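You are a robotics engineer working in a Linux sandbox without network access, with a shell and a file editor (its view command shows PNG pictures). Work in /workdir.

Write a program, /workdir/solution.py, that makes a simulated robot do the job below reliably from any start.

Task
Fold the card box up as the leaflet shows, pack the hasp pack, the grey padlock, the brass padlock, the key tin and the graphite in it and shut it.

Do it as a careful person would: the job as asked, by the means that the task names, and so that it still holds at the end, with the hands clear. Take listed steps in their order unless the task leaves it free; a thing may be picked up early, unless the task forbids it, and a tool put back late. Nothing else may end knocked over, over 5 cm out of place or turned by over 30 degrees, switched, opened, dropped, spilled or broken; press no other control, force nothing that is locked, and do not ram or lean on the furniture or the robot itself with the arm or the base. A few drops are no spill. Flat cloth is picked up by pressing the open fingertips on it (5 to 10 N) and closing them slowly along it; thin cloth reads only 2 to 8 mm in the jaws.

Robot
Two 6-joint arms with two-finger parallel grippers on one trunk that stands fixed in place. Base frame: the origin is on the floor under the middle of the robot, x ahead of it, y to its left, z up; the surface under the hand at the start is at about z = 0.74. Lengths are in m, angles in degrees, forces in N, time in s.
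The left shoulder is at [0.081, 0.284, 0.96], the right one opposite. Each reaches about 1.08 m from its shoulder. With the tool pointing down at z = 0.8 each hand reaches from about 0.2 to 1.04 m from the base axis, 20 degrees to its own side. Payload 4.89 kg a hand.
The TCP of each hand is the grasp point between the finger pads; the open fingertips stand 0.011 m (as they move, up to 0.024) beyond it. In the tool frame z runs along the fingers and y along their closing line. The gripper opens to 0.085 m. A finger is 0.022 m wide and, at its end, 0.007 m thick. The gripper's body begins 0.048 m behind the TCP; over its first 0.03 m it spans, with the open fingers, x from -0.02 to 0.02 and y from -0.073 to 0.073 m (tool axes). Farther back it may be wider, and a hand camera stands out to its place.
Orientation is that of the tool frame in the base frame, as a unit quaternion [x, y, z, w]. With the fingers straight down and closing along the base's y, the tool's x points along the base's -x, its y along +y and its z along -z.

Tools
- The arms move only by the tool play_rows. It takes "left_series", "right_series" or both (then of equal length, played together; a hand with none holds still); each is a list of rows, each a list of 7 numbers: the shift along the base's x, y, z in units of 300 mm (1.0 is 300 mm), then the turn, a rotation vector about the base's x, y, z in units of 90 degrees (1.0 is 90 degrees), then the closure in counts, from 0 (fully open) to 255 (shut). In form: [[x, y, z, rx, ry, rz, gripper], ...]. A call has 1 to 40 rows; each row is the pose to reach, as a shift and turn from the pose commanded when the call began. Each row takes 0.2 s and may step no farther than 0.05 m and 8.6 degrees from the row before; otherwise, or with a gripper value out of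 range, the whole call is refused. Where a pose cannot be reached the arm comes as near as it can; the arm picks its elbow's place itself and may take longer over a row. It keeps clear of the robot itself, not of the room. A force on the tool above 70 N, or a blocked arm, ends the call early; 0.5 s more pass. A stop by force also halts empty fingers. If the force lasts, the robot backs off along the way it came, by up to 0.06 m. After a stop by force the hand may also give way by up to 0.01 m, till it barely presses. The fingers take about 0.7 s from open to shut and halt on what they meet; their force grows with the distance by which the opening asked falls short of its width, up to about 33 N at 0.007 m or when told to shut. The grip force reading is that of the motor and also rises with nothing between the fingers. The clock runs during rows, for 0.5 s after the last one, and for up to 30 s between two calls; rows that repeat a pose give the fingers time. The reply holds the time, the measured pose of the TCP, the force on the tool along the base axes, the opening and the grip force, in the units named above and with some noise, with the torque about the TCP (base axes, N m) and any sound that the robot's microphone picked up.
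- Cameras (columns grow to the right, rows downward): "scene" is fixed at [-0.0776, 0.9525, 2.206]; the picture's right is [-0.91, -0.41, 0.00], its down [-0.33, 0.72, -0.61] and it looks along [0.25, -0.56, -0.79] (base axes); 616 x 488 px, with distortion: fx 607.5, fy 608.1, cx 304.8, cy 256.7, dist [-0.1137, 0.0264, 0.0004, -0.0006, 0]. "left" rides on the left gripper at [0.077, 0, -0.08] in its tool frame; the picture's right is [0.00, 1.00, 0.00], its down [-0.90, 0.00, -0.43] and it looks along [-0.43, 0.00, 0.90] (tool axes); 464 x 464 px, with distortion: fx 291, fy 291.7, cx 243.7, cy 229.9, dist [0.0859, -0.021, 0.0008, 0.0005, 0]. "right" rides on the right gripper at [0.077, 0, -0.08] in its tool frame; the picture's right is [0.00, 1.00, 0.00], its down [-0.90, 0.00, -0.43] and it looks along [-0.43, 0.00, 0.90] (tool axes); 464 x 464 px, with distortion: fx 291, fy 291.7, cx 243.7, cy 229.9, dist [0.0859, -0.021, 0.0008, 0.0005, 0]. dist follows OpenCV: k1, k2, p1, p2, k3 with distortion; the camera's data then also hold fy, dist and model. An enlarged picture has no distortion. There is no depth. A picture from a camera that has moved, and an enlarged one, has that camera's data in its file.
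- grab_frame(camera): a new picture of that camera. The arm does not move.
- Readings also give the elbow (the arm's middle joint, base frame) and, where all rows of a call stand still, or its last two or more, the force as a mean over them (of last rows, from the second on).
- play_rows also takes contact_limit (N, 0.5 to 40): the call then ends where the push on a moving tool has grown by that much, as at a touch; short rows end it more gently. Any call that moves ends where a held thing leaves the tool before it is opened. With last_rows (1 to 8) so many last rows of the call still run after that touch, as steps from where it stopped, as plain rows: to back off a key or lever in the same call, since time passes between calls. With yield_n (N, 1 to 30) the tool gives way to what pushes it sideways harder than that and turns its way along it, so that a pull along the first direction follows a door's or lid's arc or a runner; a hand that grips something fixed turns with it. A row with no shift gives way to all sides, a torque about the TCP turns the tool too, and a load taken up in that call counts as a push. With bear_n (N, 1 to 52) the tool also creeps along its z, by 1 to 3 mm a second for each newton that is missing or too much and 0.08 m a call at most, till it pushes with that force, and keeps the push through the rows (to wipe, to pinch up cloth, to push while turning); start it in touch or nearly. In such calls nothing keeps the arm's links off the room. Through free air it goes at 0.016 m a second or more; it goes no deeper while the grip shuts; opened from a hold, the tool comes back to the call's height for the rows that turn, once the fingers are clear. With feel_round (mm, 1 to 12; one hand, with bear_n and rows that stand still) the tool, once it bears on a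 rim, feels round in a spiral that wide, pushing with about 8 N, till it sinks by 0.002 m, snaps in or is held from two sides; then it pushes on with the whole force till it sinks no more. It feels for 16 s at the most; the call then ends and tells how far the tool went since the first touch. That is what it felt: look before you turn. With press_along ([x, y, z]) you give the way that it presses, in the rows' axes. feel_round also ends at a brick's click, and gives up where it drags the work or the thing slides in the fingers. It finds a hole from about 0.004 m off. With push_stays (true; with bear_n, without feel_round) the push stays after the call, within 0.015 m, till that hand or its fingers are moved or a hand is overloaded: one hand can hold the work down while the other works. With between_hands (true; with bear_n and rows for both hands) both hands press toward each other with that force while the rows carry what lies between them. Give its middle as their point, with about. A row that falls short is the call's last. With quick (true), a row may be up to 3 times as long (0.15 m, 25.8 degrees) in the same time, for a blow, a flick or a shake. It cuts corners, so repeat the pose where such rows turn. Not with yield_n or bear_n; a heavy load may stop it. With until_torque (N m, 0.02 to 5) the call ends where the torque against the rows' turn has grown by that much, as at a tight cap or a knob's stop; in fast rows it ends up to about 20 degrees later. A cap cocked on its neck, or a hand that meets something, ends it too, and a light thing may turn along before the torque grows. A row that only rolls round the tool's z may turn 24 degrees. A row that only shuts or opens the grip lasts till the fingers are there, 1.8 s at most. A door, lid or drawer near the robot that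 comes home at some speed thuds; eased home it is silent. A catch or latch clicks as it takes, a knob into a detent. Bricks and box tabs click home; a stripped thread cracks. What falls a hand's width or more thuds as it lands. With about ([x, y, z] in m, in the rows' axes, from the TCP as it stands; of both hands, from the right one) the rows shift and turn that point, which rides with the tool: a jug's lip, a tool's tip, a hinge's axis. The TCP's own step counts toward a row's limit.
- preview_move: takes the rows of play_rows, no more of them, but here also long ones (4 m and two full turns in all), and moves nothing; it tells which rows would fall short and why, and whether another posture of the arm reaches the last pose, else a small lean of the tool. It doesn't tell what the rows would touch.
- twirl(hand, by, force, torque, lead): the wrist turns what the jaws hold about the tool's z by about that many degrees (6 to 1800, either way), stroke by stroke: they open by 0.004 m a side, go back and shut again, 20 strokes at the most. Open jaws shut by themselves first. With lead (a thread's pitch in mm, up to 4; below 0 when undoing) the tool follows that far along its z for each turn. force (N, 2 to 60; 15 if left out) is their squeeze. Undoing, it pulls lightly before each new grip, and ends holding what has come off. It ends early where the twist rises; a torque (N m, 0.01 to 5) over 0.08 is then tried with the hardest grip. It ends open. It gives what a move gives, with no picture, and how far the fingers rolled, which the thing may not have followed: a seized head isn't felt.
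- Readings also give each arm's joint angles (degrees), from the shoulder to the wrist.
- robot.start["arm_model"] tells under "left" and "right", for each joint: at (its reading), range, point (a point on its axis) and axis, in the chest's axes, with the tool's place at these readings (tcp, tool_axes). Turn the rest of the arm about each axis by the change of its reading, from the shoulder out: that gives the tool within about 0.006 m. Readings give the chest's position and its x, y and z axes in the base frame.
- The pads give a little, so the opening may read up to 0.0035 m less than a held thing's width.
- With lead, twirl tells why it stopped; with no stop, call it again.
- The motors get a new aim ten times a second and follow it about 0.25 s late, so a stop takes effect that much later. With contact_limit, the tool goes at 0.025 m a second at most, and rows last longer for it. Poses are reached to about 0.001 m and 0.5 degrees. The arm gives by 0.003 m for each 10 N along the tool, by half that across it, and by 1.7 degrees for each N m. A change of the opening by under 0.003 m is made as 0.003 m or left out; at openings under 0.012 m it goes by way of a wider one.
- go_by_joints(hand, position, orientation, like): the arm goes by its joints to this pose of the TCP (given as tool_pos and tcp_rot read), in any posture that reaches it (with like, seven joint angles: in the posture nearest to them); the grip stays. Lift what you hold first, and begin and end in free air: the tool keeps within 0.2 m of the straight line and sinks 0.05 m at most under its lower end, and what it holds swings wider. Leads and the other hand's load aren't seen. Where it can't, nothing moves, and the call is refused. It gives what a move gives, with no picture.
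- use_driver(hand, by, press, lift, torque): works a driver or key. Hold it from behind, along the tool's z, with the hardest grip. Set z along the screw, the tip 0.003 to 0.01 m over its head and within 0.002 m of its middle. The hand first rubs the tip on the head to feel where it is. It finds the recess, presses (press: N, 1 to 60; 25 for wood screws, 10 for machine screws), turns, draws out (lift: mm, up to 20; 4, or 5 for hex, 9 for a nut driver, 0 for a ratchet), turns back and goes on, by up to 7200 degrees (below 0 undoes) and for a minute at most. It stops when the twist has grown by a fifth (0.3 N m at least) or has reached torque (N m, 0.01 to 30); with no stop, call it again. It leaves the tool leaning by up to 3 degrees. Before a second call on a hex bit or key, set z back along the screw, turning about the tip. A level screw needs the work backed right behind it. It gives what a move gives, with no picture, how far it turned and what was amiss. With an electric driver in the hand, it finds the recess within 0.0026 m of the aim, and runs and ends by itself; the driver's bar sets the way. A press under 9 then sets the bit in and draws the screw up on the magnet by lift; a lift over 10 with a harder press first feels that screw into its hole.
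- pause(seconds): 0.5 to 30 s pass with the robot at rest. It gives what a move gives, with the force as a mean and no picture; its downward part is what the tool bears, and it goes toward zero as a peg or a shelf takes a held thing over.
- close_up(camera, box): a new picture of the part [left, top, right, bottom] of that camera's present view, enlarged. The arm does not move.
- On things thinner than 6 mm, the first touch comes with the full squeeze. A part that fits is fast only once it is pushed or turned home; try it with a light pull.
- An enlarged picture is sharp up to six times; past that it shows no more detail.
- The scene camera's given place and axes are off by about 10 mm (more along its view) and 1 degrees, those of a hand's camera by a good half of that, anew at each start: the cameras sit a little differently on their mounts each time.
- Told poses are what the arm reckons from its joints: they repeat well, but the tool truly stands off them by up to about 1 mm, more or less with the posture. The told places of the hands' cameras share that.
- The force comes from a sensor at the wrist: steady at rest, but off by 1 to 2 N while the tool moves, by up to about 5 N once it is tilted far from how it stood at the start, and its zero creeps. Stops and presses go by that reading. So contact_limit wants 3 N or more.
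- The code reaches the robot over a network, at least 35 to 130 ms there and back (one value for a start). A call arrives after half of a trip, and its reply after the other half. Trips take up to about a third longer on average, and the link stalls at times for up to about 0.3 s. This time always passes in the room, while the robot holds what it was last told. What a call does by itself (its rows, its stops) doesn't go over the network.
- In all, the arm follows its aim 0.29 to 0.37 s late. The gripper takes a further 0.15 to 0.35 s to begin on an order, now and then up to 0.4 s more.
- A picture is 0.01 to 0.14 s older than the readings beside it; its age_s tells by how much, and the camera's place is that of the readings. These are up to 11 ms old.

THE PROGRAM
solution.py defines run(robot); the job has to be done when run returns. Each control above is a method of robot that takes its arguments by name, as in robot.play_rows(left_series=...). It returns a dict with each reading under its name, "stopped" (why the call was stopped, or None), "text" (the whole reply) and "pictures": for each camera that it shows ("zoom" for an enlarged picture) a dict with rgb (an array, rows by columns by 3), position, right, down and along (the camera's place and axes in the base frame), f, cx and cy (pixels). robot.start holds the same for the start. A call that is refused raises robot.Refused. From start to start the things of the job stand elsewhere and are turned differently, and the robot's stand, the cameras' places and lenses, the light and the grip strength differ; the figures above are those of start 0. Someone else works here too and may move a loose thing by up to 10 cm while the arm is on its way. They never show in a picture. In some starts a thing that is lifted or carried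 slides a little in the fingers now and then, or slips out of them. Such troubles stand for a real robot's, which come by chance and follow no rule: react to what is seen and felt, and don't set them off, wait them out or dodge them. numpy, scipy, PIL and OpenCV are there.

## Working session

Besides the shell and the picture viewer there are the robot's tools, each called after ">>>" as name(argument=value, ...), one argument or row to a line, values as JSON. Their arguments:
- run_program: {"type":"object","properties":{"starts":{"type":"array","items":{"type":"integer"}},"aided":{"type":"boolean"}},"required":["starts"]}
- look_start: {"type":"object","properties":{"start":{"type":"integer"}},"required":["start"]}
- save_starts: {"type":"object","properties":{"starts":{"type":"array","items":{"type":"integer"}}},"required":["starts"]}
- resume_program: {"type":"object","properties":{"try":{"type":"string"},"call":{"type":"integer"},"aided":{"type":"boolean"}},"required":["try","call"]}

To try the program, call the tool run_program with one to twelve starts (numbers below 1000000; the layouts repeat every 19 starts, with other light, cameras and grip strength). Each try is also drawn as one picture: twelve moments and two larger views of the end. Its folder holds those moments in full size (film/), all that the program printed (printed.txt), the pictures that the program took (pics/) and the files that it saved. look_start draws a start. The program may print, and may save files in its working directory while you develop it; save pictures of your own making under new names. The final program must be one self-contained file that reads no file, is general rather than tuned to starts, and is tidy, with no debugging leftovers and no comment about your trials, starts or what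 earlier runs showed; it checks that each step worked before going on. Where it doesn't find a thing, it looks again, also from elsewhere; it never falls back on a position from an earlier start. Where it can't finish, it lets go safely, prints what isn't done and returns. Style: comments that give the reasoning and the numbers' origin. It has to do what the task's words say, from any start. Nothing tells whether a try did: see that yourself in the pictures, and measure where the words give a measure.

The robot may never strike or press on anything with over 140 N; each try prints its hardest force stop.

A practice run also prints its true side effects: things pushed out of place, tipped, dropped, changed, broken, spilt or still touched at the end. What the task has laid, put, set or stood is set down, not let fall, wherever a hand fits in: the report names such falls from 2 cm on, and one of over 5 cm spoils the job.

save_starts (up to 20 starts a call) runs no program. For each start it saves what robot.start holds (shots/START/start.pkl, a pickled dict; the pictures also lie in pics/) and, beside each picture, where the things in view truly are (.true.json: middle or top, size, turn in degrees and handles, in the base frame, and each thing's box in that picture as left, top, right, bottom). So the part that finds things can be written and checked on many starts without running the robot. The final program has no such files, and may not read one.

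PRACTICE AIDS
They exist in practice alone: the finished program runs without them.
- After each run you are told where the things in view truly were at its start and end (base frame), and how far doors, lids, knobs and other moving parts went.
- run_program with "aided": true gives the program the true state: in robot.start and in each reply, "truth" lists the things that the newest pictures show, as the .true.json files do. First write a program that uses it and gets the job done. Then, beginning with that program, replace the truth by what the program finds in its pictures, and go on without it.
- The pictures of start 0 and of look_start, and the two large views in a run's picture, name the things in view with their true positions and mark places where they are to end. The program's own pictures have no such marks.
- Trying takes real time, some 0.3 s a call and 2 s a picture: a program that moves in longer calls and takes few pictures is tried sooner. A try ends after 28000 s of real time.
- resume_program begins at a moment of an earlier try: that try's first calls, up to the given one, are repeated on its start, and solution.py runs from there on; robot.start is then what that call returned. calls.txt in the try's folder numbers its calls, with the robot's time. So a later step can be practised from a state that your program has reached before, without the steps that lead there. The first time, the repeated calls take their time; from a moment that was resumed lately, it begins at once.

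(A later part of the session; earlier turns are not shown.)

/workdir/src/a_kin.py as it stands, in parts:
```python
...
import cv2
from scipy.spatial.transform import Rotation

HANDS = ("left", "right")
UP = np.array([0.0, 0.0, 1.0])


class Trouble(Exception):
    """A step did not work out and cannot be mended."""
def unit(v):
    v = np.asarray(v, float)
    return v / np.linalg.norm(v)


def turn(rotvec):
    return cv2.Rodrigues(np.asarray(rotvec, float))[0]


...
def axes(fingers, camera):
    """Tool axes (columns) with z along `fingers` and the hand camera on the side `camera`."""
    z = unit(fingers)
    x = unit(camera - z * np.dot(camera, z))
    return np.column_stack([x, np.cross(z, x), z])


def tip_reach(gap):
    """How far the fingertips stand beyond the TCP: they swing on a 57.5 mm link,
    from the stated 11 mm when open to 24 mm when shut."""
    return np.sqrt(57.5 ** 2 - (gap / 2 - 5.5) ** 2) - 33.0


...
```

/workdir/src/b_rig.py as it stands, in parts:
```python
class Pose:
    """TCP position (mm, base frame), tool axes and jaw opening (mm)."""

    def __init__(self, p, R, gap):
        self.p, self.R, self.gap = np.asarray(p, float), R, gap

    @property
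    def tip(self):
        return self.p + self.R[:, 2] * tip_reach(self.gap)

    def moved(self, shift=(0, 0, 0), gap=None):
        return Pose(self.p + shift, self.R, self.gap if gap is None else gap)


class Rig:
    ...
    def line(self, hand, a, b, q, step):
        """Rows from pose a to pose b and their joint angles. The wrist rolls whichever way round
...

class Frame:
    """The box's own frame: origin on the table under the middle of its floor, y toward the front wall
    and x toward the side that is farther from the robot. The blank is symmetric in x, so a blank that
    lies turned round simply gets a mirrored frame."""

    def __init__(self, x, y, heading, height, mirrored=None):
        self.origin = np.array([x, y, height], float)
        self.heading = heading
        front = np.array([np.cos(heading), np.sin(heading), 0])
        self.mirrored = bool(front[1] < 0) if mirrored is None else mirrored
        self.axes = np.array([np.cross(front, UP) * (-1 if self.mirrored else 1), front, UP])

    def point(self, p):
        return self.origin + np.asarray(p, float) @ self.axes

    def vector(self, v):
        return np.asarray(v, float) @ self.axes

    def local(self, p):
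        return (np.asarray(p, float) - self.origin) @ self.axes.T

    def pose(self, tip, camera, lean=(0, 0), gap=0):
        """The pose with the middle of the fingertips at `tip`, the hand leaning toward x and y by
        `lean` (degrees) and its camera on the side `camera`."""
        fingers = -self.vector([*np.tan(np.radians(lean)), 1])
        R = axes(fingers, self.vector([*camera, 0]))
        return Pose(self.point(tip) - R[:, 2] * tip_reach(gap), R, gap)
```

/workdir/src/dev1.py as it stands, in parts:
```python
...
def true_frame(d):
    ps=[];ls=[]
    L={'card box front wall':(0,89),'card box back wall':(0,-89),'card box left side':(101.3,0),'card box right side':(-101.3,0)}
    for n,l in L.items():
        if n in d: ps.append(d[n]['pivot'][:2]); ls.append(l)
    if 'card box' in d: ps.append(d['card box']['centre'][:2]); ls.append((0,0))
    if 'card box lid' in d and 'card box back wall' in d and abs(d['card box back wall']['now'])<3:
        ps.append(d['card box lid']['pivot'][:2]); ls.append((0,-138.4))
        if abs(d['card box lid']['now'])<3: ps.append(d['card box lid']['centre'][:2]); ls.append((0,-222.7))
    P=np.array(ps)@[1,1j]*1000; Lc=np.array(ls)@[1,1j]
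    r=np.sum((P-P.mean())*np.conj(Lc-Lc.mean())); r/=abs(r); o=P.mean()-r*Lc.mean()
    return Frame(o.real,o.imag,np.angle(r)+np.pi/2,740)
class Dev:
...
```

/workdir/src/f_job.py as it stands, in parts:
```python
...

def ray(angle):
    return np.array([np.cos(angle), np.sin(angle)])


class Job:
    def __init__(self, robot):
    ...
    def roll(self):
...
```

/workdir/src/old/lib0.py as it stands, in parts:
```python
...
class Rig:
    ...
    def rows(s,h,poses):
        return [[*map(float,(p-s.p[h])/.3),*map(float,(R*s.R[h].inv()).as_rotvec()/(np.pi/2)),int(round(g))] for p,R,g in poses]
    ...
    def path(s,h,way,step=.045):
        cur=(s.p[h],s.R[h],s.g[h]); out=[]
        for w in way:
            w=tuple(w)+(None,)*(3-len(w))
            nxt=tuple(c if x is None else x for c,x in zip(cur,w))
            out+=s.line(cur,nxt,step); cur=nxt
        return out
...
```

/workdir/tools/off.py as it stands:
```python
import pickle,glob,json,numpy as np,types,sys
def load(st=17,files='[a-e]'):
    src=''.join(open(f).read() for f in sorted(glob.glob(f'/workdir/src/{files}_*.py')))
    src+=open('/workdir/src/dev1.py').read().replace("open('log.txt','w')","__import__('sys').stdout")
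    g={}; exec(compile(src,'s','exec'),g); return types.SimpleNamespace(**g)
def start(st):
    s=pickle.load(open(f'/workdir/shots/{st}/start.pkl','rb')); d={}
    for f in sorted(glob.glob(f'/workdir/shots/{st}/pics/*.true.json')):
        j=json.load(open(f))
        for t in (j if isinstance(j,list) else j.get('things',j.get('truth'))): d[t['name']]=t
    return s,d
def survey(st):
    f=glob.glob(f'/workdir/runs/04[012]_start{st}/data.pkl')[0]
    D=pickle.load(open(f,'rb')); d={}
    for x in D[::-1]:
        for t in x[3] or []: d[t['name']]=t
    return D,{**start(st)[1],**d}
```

View /tmp/col.png

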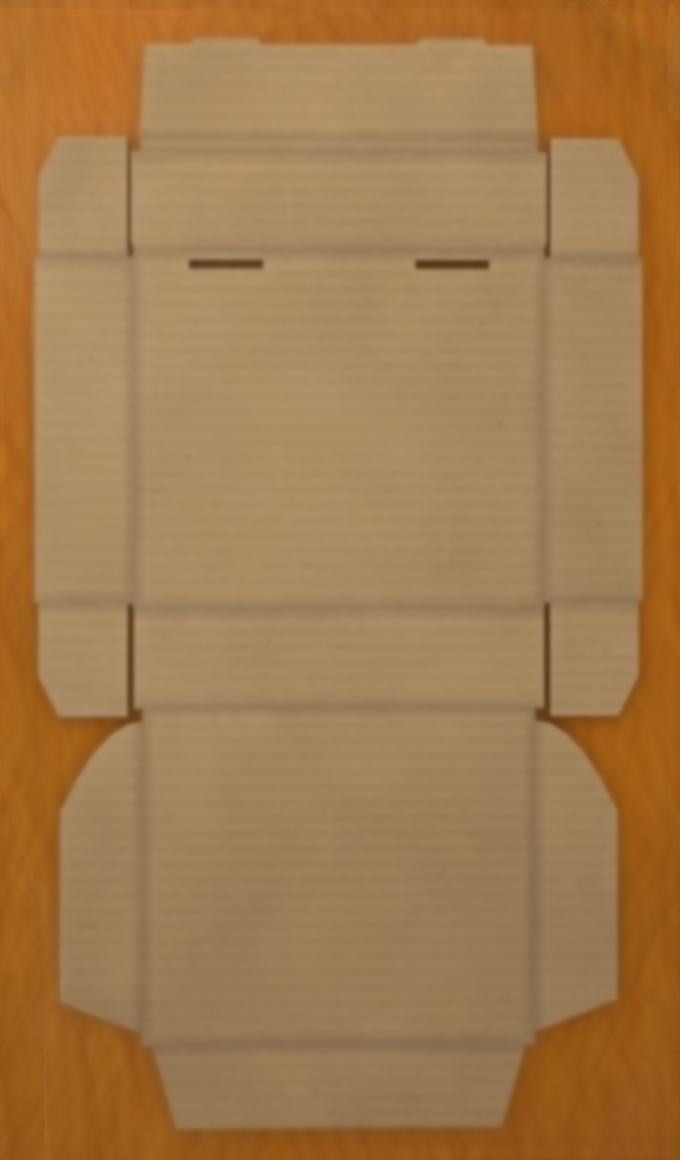

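```bash
cd /workdir && mkdir -p src/old && cp src/b_rig.py src/old/b_rig_039.py && python3 - <<'E'
s=open('src/b_rig.py').read()
i=s.index('\n\nclass Frame:')
open('src/b_rig.py','w').write(s[:i])
s=open('src/a_kin.py').read()
s=s.replace("from scipy.spatial.transform import Rotation\n","from scipy.optimize import least_squares\nfrom scipy.spatial.transform import Rotation\n").replace('UP = np.array([0.0, 0.0, 1.0])\n','UP = np.array([0.0, 0.0, 1.0])\nTABLE = 740.0\n')
s=s.replace('def turn(rotvec):','def ray(angle):\n    return np.array([np.cos(angle), np.sin(angle)])\n\n\ndef turn(rotvec):')
open('src/a_kin.py','w').write(s)
E
cat > src/c_box.py <<'E'


def band(*rows):
    """An outline that is symmetric in x, from its (half width, y) rows."""
    return [(x, y) for x, y in rows] + [(-x, y) for x, y in rows[::-1]]


# The flat blank, measured in the box's frame. For each panel: the panel that it hangs on, a point on its
# crease, the way out from that crease, and its outline. The card is 3 mm thick and bends about its middle.
CARD = 3.0
PANELS = {
    "floor": (None, (0, 0), (0, 1), band((101.3, -89), (101.3, 89))),
    "front wall": ("floor", (0, 89), (0, 1), band((102.5, 89), (102.5, 137.9))),
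    "wall top": ("front wall", (0, 137.9), (0, 1), band((100, 137.9), (99.6, 144.7))),
    "inner wall": ("wall top", (0, 144.7), (0, 1), band((99.6, 144.7), (96.5, 193))),
    "back wall": ("floor", (0, -89), (0, -1), band((102.5, -138.4), (102.5, -89))),
    "lid": ("back wall", (0, -138.4), (0, -1), band((97.5, -307), (97.5, -138.4))),
    "tuck": ("lid", (0, -307), (0, -1), band((80.5, -348), (92.5, -307))),
}
SIDES = {"far": 1, "near": -1}
PANELS.update({
    f"{side} {name}": (parent.format(side), np.multiply(point, (s, 1)), np.multiply(out, (s, 1)),
                       np.multiply(outline, (s, 1)))
    for side, s in SIDES.items() for name, parent, point, out, outline in (
        ("side", "floor", (101.3, 0), (1, 0), [(101.3, -86), (150.8, -86), (150.8, 86), (101.3, 86)]),
        ("front ear", "{} side", (0, 86), (0, 1), [(104, 86), (149, 86), (149, 125), (139, 146), (104, 146)]),
        ("back ear", "{} side", (0, -86), (0, -1), [(104, -86), (149, -86), (149, -123), (139, -143), (104, -143)]),
        ("wing", "lid", (97.5, 0), (1, 0), [(97.5, -144.5), (108, -148), (120, -159.5), (130, -173.5),
                                            (138.3, -191), (138.3, -285), (97.5, -301)]))})


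def folded(angles):
    """Each panel's corners (face, corner, xyz) in the box's frame, with the creases at these angles."""
    moves, corners = {None: (np.eye(3), np.zeros(3))}, {}
    for name, (parent, point, out, outline) in PANELS.items():
        R, t = moves[parent]
        pivot = np.array([*point, CARD / 2])
        bent = R @ turn(np.array([out[1], -out[0], 0]) * np.radians(angles.get(name, 0)))
        moves[name] = bent, R @ pivot + t - bent @ pivot
        flat = np.array([[(x, y, z) for x, y in outline] for z in (0, CARD)])
        corners[name] = flat @ bent.T + moves[name][1]
    return corners


class Frame:
    """The box's own frame: origin on the table under the middle of its floor, y toward the front wall
    and x toward the side that is farther from the robot. The blank is symmetric in x, so a blank that
    lies turned round simply gets a mirrored frame."""

    def __init__(self, x, y, heading, mirrored=None):
        self.origin, self.heading = np.array([x, y, TABLE]), heading
        front = np.array([*ray(heading), 0])
        self.mirrored = bool(front[1] < 0) if mirrored is None else mirrored
        self.axes = np.array([np.cross(front, UP) * (-1 if self.mirrored else 1), front, UP])

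    def moved(self, dx, dy, degrees):
        return Frame(*(self.origin[:2] + (dx, dy)), self.heading + np.radians(degrees), self.mirrored)

    def point(self, p):
        return self.origin + np.asarray(p, float) @ self.axes

    def vector(self, v):
        return np.asarray(v, float) @ self.axes

    def local(self, p):
        return (np.asarray(p, float) - self.origin) @ self.axes.T

    def pose(self, tip, camera, lean=(0, 0), gap=0):
        """The pose with the middle of the fingertips at `tip`, the hand leaning toward x and y by
        `lean` (degrees) and its camera on the side `camera`."""
        fingers = -self.vector([*np.tan(np.radians(lean)), 1])
        R = axes(fingers, self.vector([*camera, 0]))
        return Pose(self.point(tip) - R[:, 2] * tip_reach(gap), R, gap)
E
cat > src/d_eyes.py <<'E'


class View:
    """One picture of a hand camera. Colours are judged by their shares of blue and green against red,
    which shade and exposure leave alone: blue is 0.2 of red on the wooden table, 0.6 on card, 1 on paper."""

    def __init__(self, picture, mount):
        self.picture, self.mount = picture, mount
        self.rgb = np.asarray(picture["rgb"], np.float32)
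        red, green, blue = np.moveaxis(cv2.GaussianBlur(self.rgb, (0, 0), 0.7) + 4, 2, 0)
        self.red, self.green, self.blue = red, green / red, blue / red
        warm = (red > 30) & (self.blue < 0.78) & (self.green < 0.95)
        self.card = np.where(warm, np.clip((self.blue - 0.4) / 0.1, -1, 1), 0).astype(np.float32)

    def camera(self, mount=None):
        """The camera's place and axes (rows), put right by the error of its mount (mm and degrees)."""
        mount = self.mount if mount is None else mount
        told = np.array([self.picture[key] for key in ("right", "down", "along")])
        return np.array(self.picture["position"]) * 1000 + mount[:3] @ told, turn(np.radians(mount[3:])) @ told

    def pixels(self, points, mount=None):
        place, camera = self.camera(mount)
        x, y, z = np.moveaxis((points - place) @ camera.T, -1, 0)
        # What lies beside or behind the camera is put well outside the picture.
        z = np.maximum(z, np.hypot(x, y) / 1.6 + 1e-6)
        x, y = x / z, y / z
        k1, k2, p1, p2, k3 = self.picture["dist"]
        r2 = x * x + y * y
        scale = 1 + r2 * (k1 + r2 * (k2 + r2 * k3))
        u = x * scale + 2 * p1 * x * y + p2 * (r2 + 2 * x * x)
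        v = y * scale + 2 * p2 * x * y + p1 * (r2 + 2 * y * y)
        return np.stack([u * self.picture["f"] + self.picture["cx"], v * self.picture["fy"] + self.picture["cy"]], -1)

    @staticmethod
    def read(image, pixels):
        """The image's values at these pixels (rows, columns, 2); 0 outside the picture."""
        return cv2.remap(image.astype(np.float32), pixels.astype(np.float32), None, cv2.INTER_LINEAR)

    def on_plane(self, pixels, height):
        place, camera = self.camera()
        p = self.picture
        K = np.array([[p["f"], 0, p["cx"]], [0, p["fy"], p["cy"]], [0, 0, 1]])
        flat = cv2.undistortPoints(np.asarray(pixels, float).reshape(-1, 1, 2), K, np.array(p["dist"]))[:, 0]
        rays = np.column_stack([flat, np.ones(len(flat))]) @ camera
        return place + rays * ((height - place[2]) / rays[:, 2:])

    def cover(self, box, corners, fine=1):
        """Where the box would show in this picture."""
        mask = np.zeros(np.multiply(self.card.shape, fine), np.uint8)
        for panel in corners.values():
            rim = np.linspace(panel, np.roll(panel, -1, 1), 4).reshape(-1, 3)
            outline = (self.pixels(box.point(rim)) + 0.5) * fine - 0.5
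            cv2.fillConvexPoly(mask, cv2.convexHull(np.round(outline * 16).astype(np.int32)), 1, shift=4)
        return mask


class Plan:
    """A square grid on a level plane, to lay pictures out as seen from straight above."""

    def __init__(self, centre, half, cell, height=TABLE):
        self.corner, self.cell = np.subtract(centre[:2], half), cell
        steps = np.arange(0, 2 * half, cell)
        x, y = np.meshgrid(self.corner[0] + steps, self.corner[1] + steps)
        self.points = np.stack([x, y, np.full(x.shape, height)], -1)

    def draw(self, view, image):
        return view.read(image, view.pixels(self.points))

    def best(self, evidence, stamps):
        """The (score, place, key) of the stamp that gathers the most evidence. Stamps have their origin
        in the middle."""
        found = []
        for key, stamp in stamps:
            _, score, _, cell = cv2.minMaxLoc(cv2.filter2D(evidence, -1, stamp, borderType=cv2.BORDER_CONSTANT))
            found.append((score, self.corner + np.array(cell) * self.cell, key))
        return max(found, key=lambda item: item[0])

    def stamp(self, outlines, half):
        """Convex outlines (mm about the origin) as an image."""
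        middle = int(half / self.cell)
        image = np.zeros((2 * middle + 1,) * 2, np.float32)
        for outline in outlines:
            cells = np.round((np.asarray(outline) / self.cell + middle) * 16).astype(np.int32)
            cv2.fillConvexPoly(image, cv2.convexHull(cells), 1, shift=4)
        return image


def search_box(views, box, angles, swing):
    """The box's rough place: its shape, as the first view's camera would see it on the table, is tried
    everywhere and turned by up to `swing` degrees."""
    plan = Plan(box.origin, 520, 5)
    evidence = np.clip(sum(plan.draw(view, view.card) for view in views), -1, 1)
    eye, corners = views[0].camera()[0], folded(angles)

    def shadow(frame, panel):
        rays = frame.point(panel.reshape(-1, 3)) - eye
        return (eye + rays * (TABLE - eye[2]) / rays[:, 2:] - frame.origin)[:, :2]

    frames = [box.moved(0, 0, degrees) for degrees in np.arange(-swing, swing + 1, 3)]
    _, place, frame = plan.best(evidence, ((f, plan.stamp([shadow(f, p) for p in corners.values()], 420))
                                           for f in frames))
    return Frame(*place, frame.heading, box.mirrored)


def rim_points(corners):
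    """Points all round each panel (face, point, xyz), with each edge's direction and its panel's middle."""
    points, along, middles = [], [], []
    for name, panel in corners.items():
        outline = np.array(PANELS[name][3])
        for i in range(len(outline)):
            count = int(np.linalg.norm(outline[i] - outline[i - 1]) / 7)
            share = (np.arange(1, count) / max(count, 1))[None, :, None]
            points.append(panel[:, i - 1, None] + share * (panel[:, i] - panel[:, i - 1])[:, None])
            along += [unit(panel[0, i] - panel[0, i - 1])] * share.size
            middles += [panel.mean((0, 1))] * share.size
    return np.concatenate(points, 1), np.array(along), np.array(middles)


def match_rim(view, box, angles, reach):
    """Pairs the box's outline with the border between card and table, up to `reach` pixels away. Gives the
    points' indices in rim_points, the pixels found and the normals there, and how many points were tried."""
    corners = folded(angles)
    points, along, middles = rim_points(corners)
    faces = view.pixels(box.point(points))
    run = view.pixels(box.point(points[0] + along)) - faces[0]
    normals = run[:, ::-1] * (1, -1) / (np.linalg.norm(run, axis=1, keepdims=True) + 1e-9)
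    normals *= np.sign(np.sum(normals * (faces.mean(0) - view.pixels(box.point(middles))), 1))[:, None]
    face = np.argmax(np.sum(faces * normals, 2), 0)
    at = faces[face, np.arange(len(face))]

    def across(image, offsets):
        return view.read(image, at[:, None] + normals[:, None] * np.asarray(offsets)[:, None])

    outer = across(view.cover(box, corners), [2.5, 4, 6]).max(1) < 0.5
    steps = np.arange(-reach - 3, reach + 3.1, 0.5)
    card, blue = across(view.card, steps), across(view.blue, steps)
    # An edge has card 1.5 to 3 pixels before it and wood as far behind it; of several, the nearest counts.
    last = len(steps) - 12
    before = np.min([card[:, k:k + last] for k in range(4)], 0)
    behind = np.max([card[:, k:k + last] for k in range(9, 13)], 0)
    clean = (before > 0.3) & (behind < -0.3)
    start = np.argmin(np.where(clean, np.abs(steps[6:6 + last]), np.inf), 1)
    window = np.take_along_axis(blue, start[:, None] + np.arange(13), 1)
    inside, outside = window[:, :3].mean(1, keepdims=True), window[:, -3:].mean(1, keepdims=True)
    share = np.clip((window - outside) / np.maximum(inside - outside, 0.05), 0, 1)
    offset = steps[start] + 0.5 * (share.sum(1) - 0.5)
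    tried = outer & (np.abs(across(view.card, [-4, 4])).min(1) > 0.3)
    good = np.flatnonzero(outer & clean.any(1))
    return (face[good], good), (at + normals * offset[:, None])[good], normals[good], np.count_nonzero(tried)


def fit_box(views, box, angles, loose=(), calibrate=False):
    """Fits the box's place, and the angles of the `loose` creases, to its outline in the views. With
    `calibrate` the errors of the cameras' mounts are fitted too. Also gives how many outline points
    agree, and what share that is of those in view."""
    mounts = list({id(view.mount): view.mount for view in views}.values()) if calibrate else []
    # What each unknown may be expected to be off by; for the mounts it is the stated 6 mm and 0.6 degrees.
    spread = np.r_[10, 10, 3, [10] * len(loose), [4, 4, 4, 0.4, 0.4, 0.4] * len(mounts)]

    def unpack(x):
        bent = {**angles, **{name: angles.get(name, 0) + change for name, change in zip(loose, x[3:])}}
        return box.moved(*x[:3]), bent, dict(zip(map(id, mounts), x[3 + len(loose):].reshape(-1, 6)))

    def misses(x, matches):
        frame, bent, errors = unpack(x)
        points = frame.point(rim_points(folded(bent))[0] if loose else rim)
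        return np.concatenate([np.sum((view.pixels(points[index], errors.get(id(view.mount))) - found) * normals, 1)
                               for view, (index, found, normals, _) in zip(views, matches)])

    x, rim = np.zeros(len(spread)), rim_points(folded(angles))[0]
    for reach in (14, 8, 4, 3):
        matches = [match_rim(view, *unpack(x)[:2], reach) for view in views]
        x = least_squares(lambda x: np.r_[misses(x, matches), 0.5 * x / spread], x, x_scale=spread,
                          loss="cauchy", f_scale=reach / 6, max_nfev=12).x
        for mount in mounts:
            mount[:] = unpack(x)[2][id(mount)]
    agree = np.count_nonzero(np.abs(misses(x, matches)) < 1.5)
    return *unpack(x)[:2], agree, agree / max(sum(match[3] for match in matches), agree, 1)
E
cat > /tmp/a.py <<'E'
import sys,time; sys.path.insert(0,'/workdir/tools')
from off import *
S=load(); np.set_printoptions(precision=2,suppress=True)
for st in range(19):
    D,d=survey(st); T=S.true_frame(d); t0=time.time()
    M={h:np.zeros(6) for h in S.HANDS}
    V=[S.View(p,M[h]) for tag,h,p,_ in D if tag in('over','cal')]
    B=S.search_box(V[1::-1],S.Frame(500,-150,0),{},180); B=S.Frame(*B.origin[:2],B.heading)
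    e=lambda B:np.r_[(B.origin-T.origin)[:2],(np.degrees(B.heading-T.heading)+180)%360-180]
    e0=e(B); t1=time.time()
    B,_,n,sh=S.fit_box(V,B,{},calibrate=True); t2=time.time()
    singles=np.array([e(S.fit_box([v],B,{})[0])-e(B) for v in V[1:]])
    print(st,len(V),e0,e(B),n,round(sh,2),M['left'],M['right'],np.abs(singles).max(0),round(t1-t0,1),round(t2-t1,1))
E
sed -i 's/return Frame(o.real,o.imag,np.angle(r)+np.pi\/2,740)/return Frame(o.real,o.imag,np.angle(r)+np.pi\/2)/' src/dev1.py; python3 /tmp/a.py
```

```text
0 6 [ 1.52 -0.48 -0.92] [-0.12 -0.41  0.03] 824 0.95 [-3.57 -2.93  1.35  0.02 -0.19  0.3 ] [ 0.07 -0.39 -4.57 -0.18  0.27 -0.04] [0.17 0.24 0.03] 0.4 0.3
1 6 [-1.81  7.23  0.6 ] [-0.03  0.64  0.07] 863 0.99 [-6.18 -0.13 -5.39 -0.1  -0.46 -0.07] [-1.73 -2.76  3.42  0.34  0.31  0.54] [0.48 0.21 0.03] 0.4 0.3
2 6 [ 7.44 -4.61  0.81] [-0.8  -0.07  0.07] 754 0.97 [-3.26  0.04 -6.   -0.3  -0.62 -0.17] [-3.11 -7.04 12.08 -0.3  -0.28  0.59] [0.26 0.2  0.04] 0.4 0.3
3 6 [ -8.73 -13.74   0.51] [-0.85  1.03 -0.  ] 705 0.92 [ 0.88  0.99  7.8   0.28  0.05 -0.51] [ 7.43  5.73 15.26  0.01 -0.3  -0.48] [0.13 0.63 0.04] 0.4 0.3
4 5 [-0.02  0.41 -0.55] [0.41 0.23 0.24] 679 0.97 [ -3.83  -0.76 -11.04  -0.4   -0.78   0.24] [ 1.64  0.19 -0.17  0.18  0.01 -0.05] [0.11 0.15 0.02] 0.4 0.3
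5 5 [-0.14  0.93  0.08] [-0.14 -0.51  0.  ] 537 0.86 [-4.32 -2.63  0.19  0.22  0.6  -0.05] [ 4.31 -1.53 -3.58 -0.21  0.03  0.33] [0.27 0.32 0.04] 0.4 0.2
6 6 [-0.57 -0.52 -0.25] [-0.09 -0.28 -0.01] 633 0.94 [ 3.13 -4.48 11.25  0.31 -0.08  0.25] [ 1.18 -4.61  7.09  0.02  0.59  0.59] [0.33 0.62 0.06] 0.4 0.3
7 6 [ 0.21 -3.54 -1.15] [-0.57  0.19  0.12] 856 0.99 [ 7.46 -3.    8.11  0.15 -0.69  0.18] [ 2.21  2.33  8.49 -0.3   0.21  0.07] [0.51 0.45 0.03] 0.4 0.3
8 6 [-2.4   2.28  1.08] [ 0.53 -1.43 -0.07] 712 0.94 [-3.3   1.13 -2.23 -0.12 -0.09 -0.13] [ 0.98 -0.26  6.75 -0.38  0.5  -0.27] [0.49 0.71 0.04] 0.4 0.3
9 6 [-4.07  1.8  -0.52] [-0.66 -0.84  0.01] 791 0.94 [ 0.82 -0.54  3.22  0.14  0.08 -0.09] [ 3.49  0.37 -0.61  0.85  0.64  0.06] [0.66 1.52 0.03] 0.4 0.3
10 6 [-1.4  -3.17 -0.15] [0.21 0.22 0.04] 870 0.98 [ 1.13 -1.46  6.48  0.03  0.19 -0.18] [ 3.65 -1.36 -5.57  0.24 -0.12 -0.01] [1.18 0.54 0.04] 0.4 0.3
11 6 [ 0.01 -4.09 -0.3 ] [-0.11 -0.02  0.02] 802 0.93 [ 1.05  0.83 -7.42  0.52 -0.21  0.15] [ 5.56 -2.59  0.54 -0.24  0.14  0.25] [0.1  0.23 0.04] 0.4 0.3
12 6 [-7.88 -9.66  0.64] [0.29 0.15 0.09] 771 0.97 [-0.47 -7.74  0.46  0.13  0.17 -0.07] [ 5.68  1.66  1.75  0.32 -0.17 -0.29] [0.68 0.36 0.08] 0.4 0.3
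13 6 [-10.77   3.52   1.65] [ 0.05 -0.15 -0.13] 801 0.96 [3.71 1.16 1.53 0.9  0.45 0.06] [-7.34  4.91  4.24  0.22 -0.13 -0.38] [0.73 0.49 0.04] 0.4 0.3
14 6 [-5.38  0.02 -1.62] [-0.85 -0.92 -0.07] 878 0.99 [ 1.4  -4.8   3.52 -0.27  0.51  0.31] [ 2.65  2.5  -6.46  0.12  0.04 -0.52] [0.29 0.35 0.03] 0.4 0.3
15 6 [-6.89  4.12  2.24] [-1.9  -0.01 -0.01] 711 0.96 [1.41 8.29 8.08 0.35 0.36 0.04] [-4.15 -0.18  8.98 -0.39  0.24 -0.29] [0.21 0.26 0.05] 0.4 0.3
16 6 [-8.07 -2.82 -1.  ] [0.49 0.43 0.07] 638 0.96 [-5.62  1.66 10.03  0.41 -0.26 -0.27] [ 0.07  4.99  4.56 -0.13 -0.21 -0.56] [0.54 0.72 0.05] 0.4 0.3
17 6 [-14.83  -6.86  -0.76] [-0.3  -0.2  -0.07] 609 0.96 [-2.63 -3.86  1.31  0.   -0.32 -0.46] [ 4.56  5.85 12.23  0.46  0.16 -0.58] [0.56 0.64 0.12] 0.4 0.3
18 5 [ 4.8  -1.82  0.44] [-0.3  -0.17 -0.37] 575 0.94 [ 1.06 -2.55 -0.49  0.55 -0.67 -0.52] [ 2.95 -6.07  3.81 -0.16  0.26 -0.34] [0.16 0.17 0.04] 0.4 0.2
```

```bash
cd /workdir && python3 - <<'E'
s=open('src/d_eyes.py').read()
s=s.replace("""    # What each unknown may be expected to be off by; for the mounts it is the stated 6 mm and 0.6 degrees.
    spread = np.r_[10, 10, 3, [10] * len(loose), [4, 4, 4, 0.4, 0.4, 0.4] * len(mounts)]""","""    # What each unknown may be off by; for a mount it is the stated 5 mm (more along the view) and 0.5 degrees.
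    spread = np.r_[10, 10, 3, [10] * len(loose), [5, 5, 8, 0.5, 0.5, 0.5] * len(mounts)]""")
s+='''

def straightest(points):
    """The line across the robot's view that passes most points: its normal (away from the robot),
    its distance from the origin and the points on it."""
    tries = [(normal, points @ normal) for normal in ray(np.radians(np.arange(-35, 35, 0.5))).T]
    normal, distance, middle = max(((n, d, m) for n, d in tries for m in d[::8]),
                                   key=lambda t: np.count_nonzero(np.abs(t[1] - t[2]) < 3))
    on = np.abs(distance - middle) < 4
    return normal, distance[on].mean(), points[on]


class Room:
    """What the box and the hands have to keep to: the table's near edge, the leaflet and the green board."""
    LEAN = np.radians(28)                       # the leaflet leans back by this much
    HEIGHT, DEPTH, WIDTH = 265, 193, 420        # and its stand measures this
    ITEM_TOP = 30                               # board and things on it

    def __init__(self, views):
        plan = Plan((520, -50), 620, 2)
        edge, foot, green = [], [], 0
        for view in views:
            wood = plan.draw(view, view.card < -0.5) > 0.5
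            card = plan.draw(view, view.card > 0.5) > 0.5
            paper = plan.draw(view, (view.blue > 0.8) & (view.green < 1.08) & (view.red > 110)) > 0.5
            other = plan.draw(view, view.card == 0) > 0.5
            edge.append(self.border(plan, other, wood))
            foot.append(self.border(plan, wood | card, paper))
            green = np.maximum(green, Plan((520, -50), 620, 2, TABLE + 11).draw(view, view.green > 1.15))
        edge, foot = np.vstack(edge), np.vstack(foot)
        if len(edge) < 100 or len(foot) < 50:
            raise Trouble("the table's edge or the leaflet was not found")
        self.inward, self.edge, _ = straightest(edge[edge[:, 0] < np.percentile(edge[:, 0], 60) + 20])
        self.back, self.foot, seen = straightest(foot)
        # An end that was hidden may lie as far out as the leaflet's width allows.
        self.across = np.array([-self.back[1], self.back[0]])
        low, high = np.percentile(seen @ self.across, [1, 99])
        self.ends = min(low, high - self.WIDTH), max(high, low + self.WIDTH)
        count, labels, stats, _ = cv2.connectedComponentsWithStats((green > 0.5).astype(np.uint8))
        if count < 2:
            raise Trouble("the board was not found")
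        cells = plan.points[labels == 1 + np.argmax(stats[1:, cv2.CC_STAT_AREA])][:, :2]
        middle, size, degrees = cv2.minAreaRect(cells.astype(np.float32))
        self.board, self.board_half = np.array(middle), np.array(size) / 2 + 3
        self.board_axes = ray(np.radians([degrees, degrees + 90])).T

    @staticmethod
    def border(plan, near, far):
        """The points where, going away from the robot, a stretch of `near` gives way to one of `far`."""
        step = np.all([np.roll(near, k, 1) for k in range(3, 9)] + [np.roll(far, -k, 1) for k in range(4)], 0)
        return plan.points[step & ~np.roll(far, 1, 1)][:, :2]

    def on_table(self, points):
        return points[..., :2] @ self.inward - self.edge

    def from_leaflet(self, points):
        """Distance from the leaflet's stand; like the others it errs low and is negative inside."""
        behind, height = points[..., :2] @ self.back - self.foot, points[..., 2] - TABLE
        across = points[..., :2] @ self.across
        return np.max([height * np.sin(self.LEAN) - behind * np.cos(self.LEAN), height - self.HEIGHT,
                       behind - self.DEPTH, self.ends[0] - across, across - self.ends[1]], 0)

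    def from_board(self, points):
        beside = (np.abs((points[..., :2] - self.board) @ self.board_axes.T) - self.board_half).max(-1)
        return np.maximum(beside, points[..., 2] - TABLE - self.ITEM_TOP)
'''
open('src/d_eyes.py','w').write(s)
E
cat >> tools/off.py <<'E'
def world(S,st):
    D,d=survey(st); M={h:np.zeros(6) for h in S.HANDS}
    V=[S.View(p,M[h]) for tag,h,p,_ in D if tag in('over','cal')]
    B=S.search_box(V[1::-1],S.Frame(500,-150,0),{},180); B=S.Frame(*B.origin[:2],B.heading)
    B=S.fit_box(V,B,{},calibrate=True)[0]
    return B,S.Room(V[:2]),M,D,d
E
cat > /tmp/a.py <<'E'
import sys,time; sys.path.insert(0,'/workdir/tools')
from off import *
S=load(); np.set_printoptions(precision=0,suppress=True,linewidth=200)
out={}
for st in range(19):
    t0=time.time(); B,R,M,D,d=world(S,st); out[st]=(B.__dict__,R.__dict__)
    t=d['box leaflet']; a=np.radians(t['yaw']+90); n=S.ray(a); c=np.array(t['centre'][:2])*1000; f=c-n*96.5
    b=d['shed set board']
    ys=np.array([-70,0,70]); P=lambda x,y:B.point(np.c_[np.broadcast_to(x,3),y,np.zeros(3)])
    print(st,'box',B.origin[:2],round(np.degrees(B.heading)-90),'edge',round(R.edge),round(np.degrees(np.arcsin(R.inward[1])),1),'| foot err',round(R.foot-f@R.back),round(np.degrees(np.arcsin(R.back[1])-a),1),np.array(R.ends)-c@R.across,
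      '| board err',R.board-np.array(b['centre'][:2])*1000,R.board_half*2,'| far room',R.from_leaflet(P(151,ys))/.883,'near sup',R.on_table(P(-151,ys)),'front',R.from_board(P([-90,0,90],[193]*3)))
pickle.dump(out,open('/workdir/v/worlds.pkl','wb'))
E
python3 /tmp/a.py
```

```text
0 box [ 438. -195.] -11 edge 193 0.0 | foot err 4 0.0 [-212.  214.] | board err [-1. -1.] [196. 256.] | far room [32. 24. 17.] near sup [ 84.  97. 111.] front [ 98. 155. 212.]
1 box [ 457. -227.] -4 edge 293 0.0 | foot err 6 0.5 [-226.  317.] | board err [-0.  1.] [197. 257.] | far room [84. 82. 79.] near sup [ 9. 13. 18.] front [132. 101.  71.]
2 box [ 447. -110.] 29 edge 292 0.0 | foot err 4 -0.5 [-208.  215.] | board err [-1. -0.] [197. 257.] | far room [ 92. 122. 152.] near sup [ 57.  23. -11.] front [286. 196. 106.]
3 box [ 443. -170.] 23 edge 293 0.0 | foot err 4 -0.5 [-209.  224.] | board err [0. 1.] [256. 197.] | far room [ 94. 126. 157.] near sup [ 40.  12. -16.] front [339. 250. 162.]
4 box [ 460. -265.] 10 edge 293 0.0 | foot err 5 0.0 [-215.  323.] | board err [-0. -2.] [193. 251.] | far room [ 77.  89. 100.] near sup [30. 18.  6.] front [253. 183. 114.]
5 box [ 560. -276.] -30 edge 393 0.0 | foot err 7 0.0 [-220.  234.] | board err [-0. -1.] [193. 251.] | far room [186. 138.  89.] near sup [ 1. 36. 71.] front [133. 164. 195.]
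6 box [ 465. -265.] -39 edge 293 0.0 | foot err 5 0.5 [-214.  217.] | board err [-0. -0.] [193. 252.] | far room [153. 113.  72.] near sup [11. 55. 99.] front [ 59. 143. 226.]
7 box [ 454. -201.] -5 edge 292 0.0 | foot err 4 -0.5 [-216.  213.] | board err [-0. -0.] [254. 195.] | far room [127. 107.  87.] near sup [ 6. 11. 17.] front [227. 171. 114.]
8 box [ 493. -164.] -1 edge 343 0.0 | foot err 6 -0.5 [-222.  212.] | board err [ 1. -1.] [257. 197.] | far room [150. 171. 192.] near sup [-3. -1.  0.] front [53. 12. 38.]
9 box [ 503. -153.] -17 edge 292 0.0 | foot err 4 0.0 [-315.  212.] | board err [-1. -3.] [195. 254.] | far room [68. 46. 24.] near sup [46. 67. 88.] front [25. 10. 77.]
10 box [ 432. -202.] -6 edge 564 21.5 | foot err 4 0.0 [-217.  213.] | board err [-0.  1.] [200. 259.] | far room [77. 86. 95.] near sup [-402. -370. -338.] front [28. 43. 86.]Traceback (most recent call last):
  File "/tmp/a.py", line 6, in <module>
    t0=time.time(); B,R,M,D,d=world(S,st); out[st]=(B.__dict__,R.__dict__)
                              ~~~~~^^^^^^
  File "/workdir/tools/off.py", line 23, in world
    return B,S.Room(V[:2]),M,D,d
             ~~~~~~^^^^^^^
  File "s", line 528, in __init__
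Trouble: the table's edge or the leaflet was not found
```

```bash
cd /workdir && python3 - <<'E'
s=open('src/d_eyes.py').read()
i=s.index('\n\ndef straightest')
s=s[:i]+'''

class Room:
    """What the box and the hands have to keep to: the table's top, the leaflet and the green board."""
    LEAN = np.radians(28)                       # the leaflet leans back by this much
    HEIGHT, DEPTH, WIDTH = 265, 193, 420        # and its stand measures this
    ITEM_TOP = 30                               # the board with the things on it

    def __init__(self, views):
        plan, raised = (Plan((520, -50), 620, 2, TABLE + height) for height in (0, 11))

        def seen(plan, masks):
            union = np.max([plan.draw(view, mask) > 0.5 for view, mask in zip(views, masks)], 0)
            return cv2.morphologyEx(union.astype(np.uint8), cv2.MORPH_OPEN, np.ones((5, 5))) > 0

        wood = seen(plan, [view.card < -0.5 for view in views])
        card = seen(plan, [view.card > 0.5 for view in views])
        paper = seen(plan, [(view.blue > 0.8) & (view.green < 1.08) & (view.red > 110) for view in views])
        green = seen(raised, [view.green > 1.15 for view in views])
        # The leaflet's foot is where, going away from the robot, table or card gives way to paper.
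        foot = plan.points[paper & ~np.roll(paper, 1, 1) & np.roll(wood | card, 5, 1) & np.roll(wood | card, 9, 1)]
        if wood.sum() < 10000 or len(foot) < 50 or green.sum() < 1000:
            raise Trouble("the table, the leaflet or the board was not found")
        self.top = ConvexHull(plan.points[wood][:, :2]).equations
        self.set_leaflet(foot[:, :2])
        _, labels, stats, _ = cv2.connectedComponentsWithStats(green.astype(np.uint8))
        cells = raised.points[labels == 1 + np.argmax(stats[1:, cv2.CC_STAT_AREA])][:, :2]
        middle, size, degrees = cv2.minAreaRect(cells.astype(np.float32))
        self.board, self.board_half = np.array(middle), np.array(size) / 2 + 5
        self.board_axes = ray(np.radians([degrees, degrees + 90])).T

    def set_leaflet(self, points):
        lines = [(normal, distance) for normal in ray(np.radians(np.arange(-35, 35, 0.5))).T
                 for distance in points[::8] @ normal]
        self.back, distance = max(lines, key=lambda line: np.count_nonzero(abs(points @ line[0] - line[1]) < 3))
        points = points[abs(points @ self.back - distance) < 4]
        self.foot = np.mean(points @ self.back) - 4     # the sheet's lower edge stands a little proud
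        self.across = np.array([-self.back[1], self.back[0]])
        # An end that was hidden may lie as far out as the leaflet's width allows.
        low, high = np.percentile(points @ self.across, [1, 99])
        self.ends = min(low, high - self.WIDTH), max(high, low + self.WIDTH)

    def on_table(self, points):
        return -(points[..., :2] @ self.top[:, :2].T + self.top[:, 2]).max(-1)

    def from_leaflet(self, points):
        """Distance from the leaflet's stand; like the next one it errs low and is negative inside."""
        behind, height = points[..., :2] @ self.back - self.foot, points[..., 2] - TABLE
        across = points[..., :2] @ self.across
        return np.max([height * np.sin(self.LEAN) - behind * np.cos(self.LEAN), height - self.HEIGHT,
                       behind - self.DEPTH, self.ends[0] - across, across - self.ends[1]], 0)

    def from_board(self, points):
        beside = (np.abs((points[..., :2] - self.board) @ self.board_axes.T) - self.board_half).max(-1)
        return np.maximum(beside, points[..., 2] - TABLE - self.ITEM_TOP)
'''
open('src/d_eyes.py','w').write(s)
s=open('src/a_kin.py').read()
s=s.replace("from scipy.spatial.transform","from scipy.spatial import ConvexHull\nfrom scipy.spatial.transform")
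open('src/a_kin.py','w').write(s)
E
cat > /tmp/a.py <<'E'
import sys,time,cv2; sys.path.insert(0,'/workdir/tools')
from off import *
S=load(); np.set_printoptions(precision=0,suppress=True,linewidth=200)
out={}; W=np.zeros((4*330,5*380,3),np.uint8)
for st in range(19):
    t0=time.time(); B,R,M,D,d=world(S,st); out[st]=(B.__dict__,R.__dict__)
    t=d['box leaflet']; a=np.radians(t['yaw']+90); n=S.ray(a); c=np.array(t['centre'][:2])*1000; f=c-n*96.5
    b=d['shed set board']
    ys=np.array([-70,0,70]); P=lambda x,y:B.point(np.c_[np.broadcast_to(x,3),y,np.zeros(3)])
    print(st,B.origin[:2],round(np.degrees(B.heading)-90),'edge',round(450-R.on_table(np.array([450,-100.]))),'foot',round(R.foot-f@R.back),round(np.degrees(np.arcsin(R.back[1])-a),1),np.array(R.ends)-c@R.across,
      'bd',R.board-np.array(b['centre'][:2])*1000,'| far',R.from_leaflet(P(151,ys))/.883,'near',R.on_table(P(-151,ys)),'front',R.from_board(P([-90,0,90],[193]*3)))
    X,Y=np.meshgrid(1050-np.arange(330)*3.,480-np.arange(380)*3.,indexing='ij'); G=np.stack([X,Y,X*0+740],-1)
    im=np.zeros((330,380,3),np.uint8)
    for tag,h,p,_ in D[:2]:
        v=S.View(p,M[h]); x=v.read(v.rgb,v.pixels(G)); m=(x.max(2)>0)&((x.max(2)>90)|(im.max(2)==0)); im[m]=x[m][:,::-1]
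    for f,c in ((R.on_table,(0,255,255)),(R.from_leaflet,(0,0,255)),(R.from_board,(255,0,255))): im[np.abs(f(G))<2]=c
    for n,q in S.folded({}).items():
        q=B.point(q[0]); cv2.polylines(im,[np.c_[(480-q[:,1])/3,(1050-q[:,0])/3].round().astype(np.int32)],True,(255,0,0),1)
    cv2.putText(im,str(st),(3,20),0,.7,(255,255,255),2); W[st//5*330:st//5*330+330,st%5*380:st%5*380+380]=im
cv2.imwrite('/workdir/v/lay2.png',W)
pickle.dump(out,open('/workdir/v/worlds.pkl','wb'))
E
python3 /tmp/a.py
```

```text
0 [ 438. -195.] -11 edge 189 foot 0 0.5 [-266.  212.] bd [-1. -1.] | far [29. 21. 13.] near [ 87. 100. 114.] front [ 96. 153. 210.]
1 [ 457. -227.] -4 edge 288 foot 1 0.0 [-214.  272.] bd [-0.  1.] | far [79. 77. 75.] near [13. 18. 22.] front [130.  99.  69.]
2 [ 447. -110.] 29 edge 288 foot 0 0.0 [-209.  212.] bd [-1. -0.] | far [ 86. 116. 146.] near [60. 27. -7.] front [284. 194. 104.]
3 [ 443. -170.] 23 edge 289 foot 0 -0.5 [-208.  212.] bd [-0.  1.] | far [ 90. 121. 153.] near [ 42.  15. -13.] front [337. 248. 160.]
4 [ 460. -265.] 10 edge 288 foot 1 0.0 [-174.  345.] bd [ -5. -20.] | far [72. 84. 96.] near [32. 21. 11.] front [164.  91.  66.]
5 [ 560. -276.] -30 edge 392 foot 2 -0.5 [-102.  376.] bd [13.  7.] | far [181. 133.  85.] near [ 2. 37. 72.] front [ 87. 138. 224.]
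6 [ 465. -265.] -39 edge 288 foot 1 0.5 [-215.  213.] bd [ 0. -1.] | far [149. 109.  68.] near [ 15.  60. 104.] front [ 58. 142. 225.]
7 [ 454. -201.] -5 edge 288 foot 0 -0.5 [-213.  212.] bd [-0. -0.] | far [123. 103.  84.] near [ 9. 15. 21.] front [225. 169. 112.]
8 [ 493. -164.] -1 edge 340 foot 2 0.0 [-220.  213.] bd [ 1. -1.] | far [148. 168. 188.] near [-0.  1.  3.] front [51. 10. 36.]
9 [ 503. -153.] -17 edge 288 foot 0 0.5 [-213.  212.] bd [-0. -3.] | far [65. 42. 19.] near [50. 71. 92.] front [23.  8. 75.]
10 [ 432. -202.] -6 edge 207 foot 0 0.0 [-217.  212.] bd [-0.  1.] | far [73. 82. 91.] near [68. 75. 82.] front [26. 41. 84.]
11 [ 440. -231.] -30 edge 200 foot 0 -0.5 [-209.  215.] bd [-20.  11.] | far [149. 107.  65.] near [ 74. 109. 143.] front [205. 256. 308.]
12 [ 408. -210.] -22 edge 205 foot -2 0.5 [-208.  561.] bd [-0. -1.] | far [143. 119.  95.] near [34. 62. 89.] front [ 47.  80. 114.]
13 [ 466. -139.] 25 edge 290 foot 0 0.0 [-215.  213.] bd [ 1. -1.] | far [ 79.  96. 113.] near [69. 39.  9.] front [99. 56. 14.]
14 [ 425. -211.] -187 edge 236 foot 138 -17.0 [-282.  460.] bd [-13. -35.] | far [189. 181. 173.] near [48. 38. 28.] front [600. 601. 603.]
15 [ 480. -174.] 13 edge 338 foot 0 -0.5 [-213.  321.] bd [-2. -1.] | far [ 96. 112. 128.] near [  9.  -6. -21.] front [223. 133.  43.]
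16 [ 389. -232.] -5 edge 238 foot 1 1.0 [-245.  679.] bd [18.  3.] | far [110. 108. 105.] near [-8. -1.  6.] front [213. 125.  89.]
17 [ 435. -168.] -14 edge 290 foot 1 0.0 [-207.  226.] bd [ 0. -1.] | far [174. 156. 137.] near [-19.  -2.  16.] front [100.  55.  56.]
18 [ 520. -228.] -25 edge 340 foot 4 -1.0 [-370.  248.] bd [  5. -13.] | far [115. 100.  86.] near [15. 44. 73.] front [124. 162. 200.]
```

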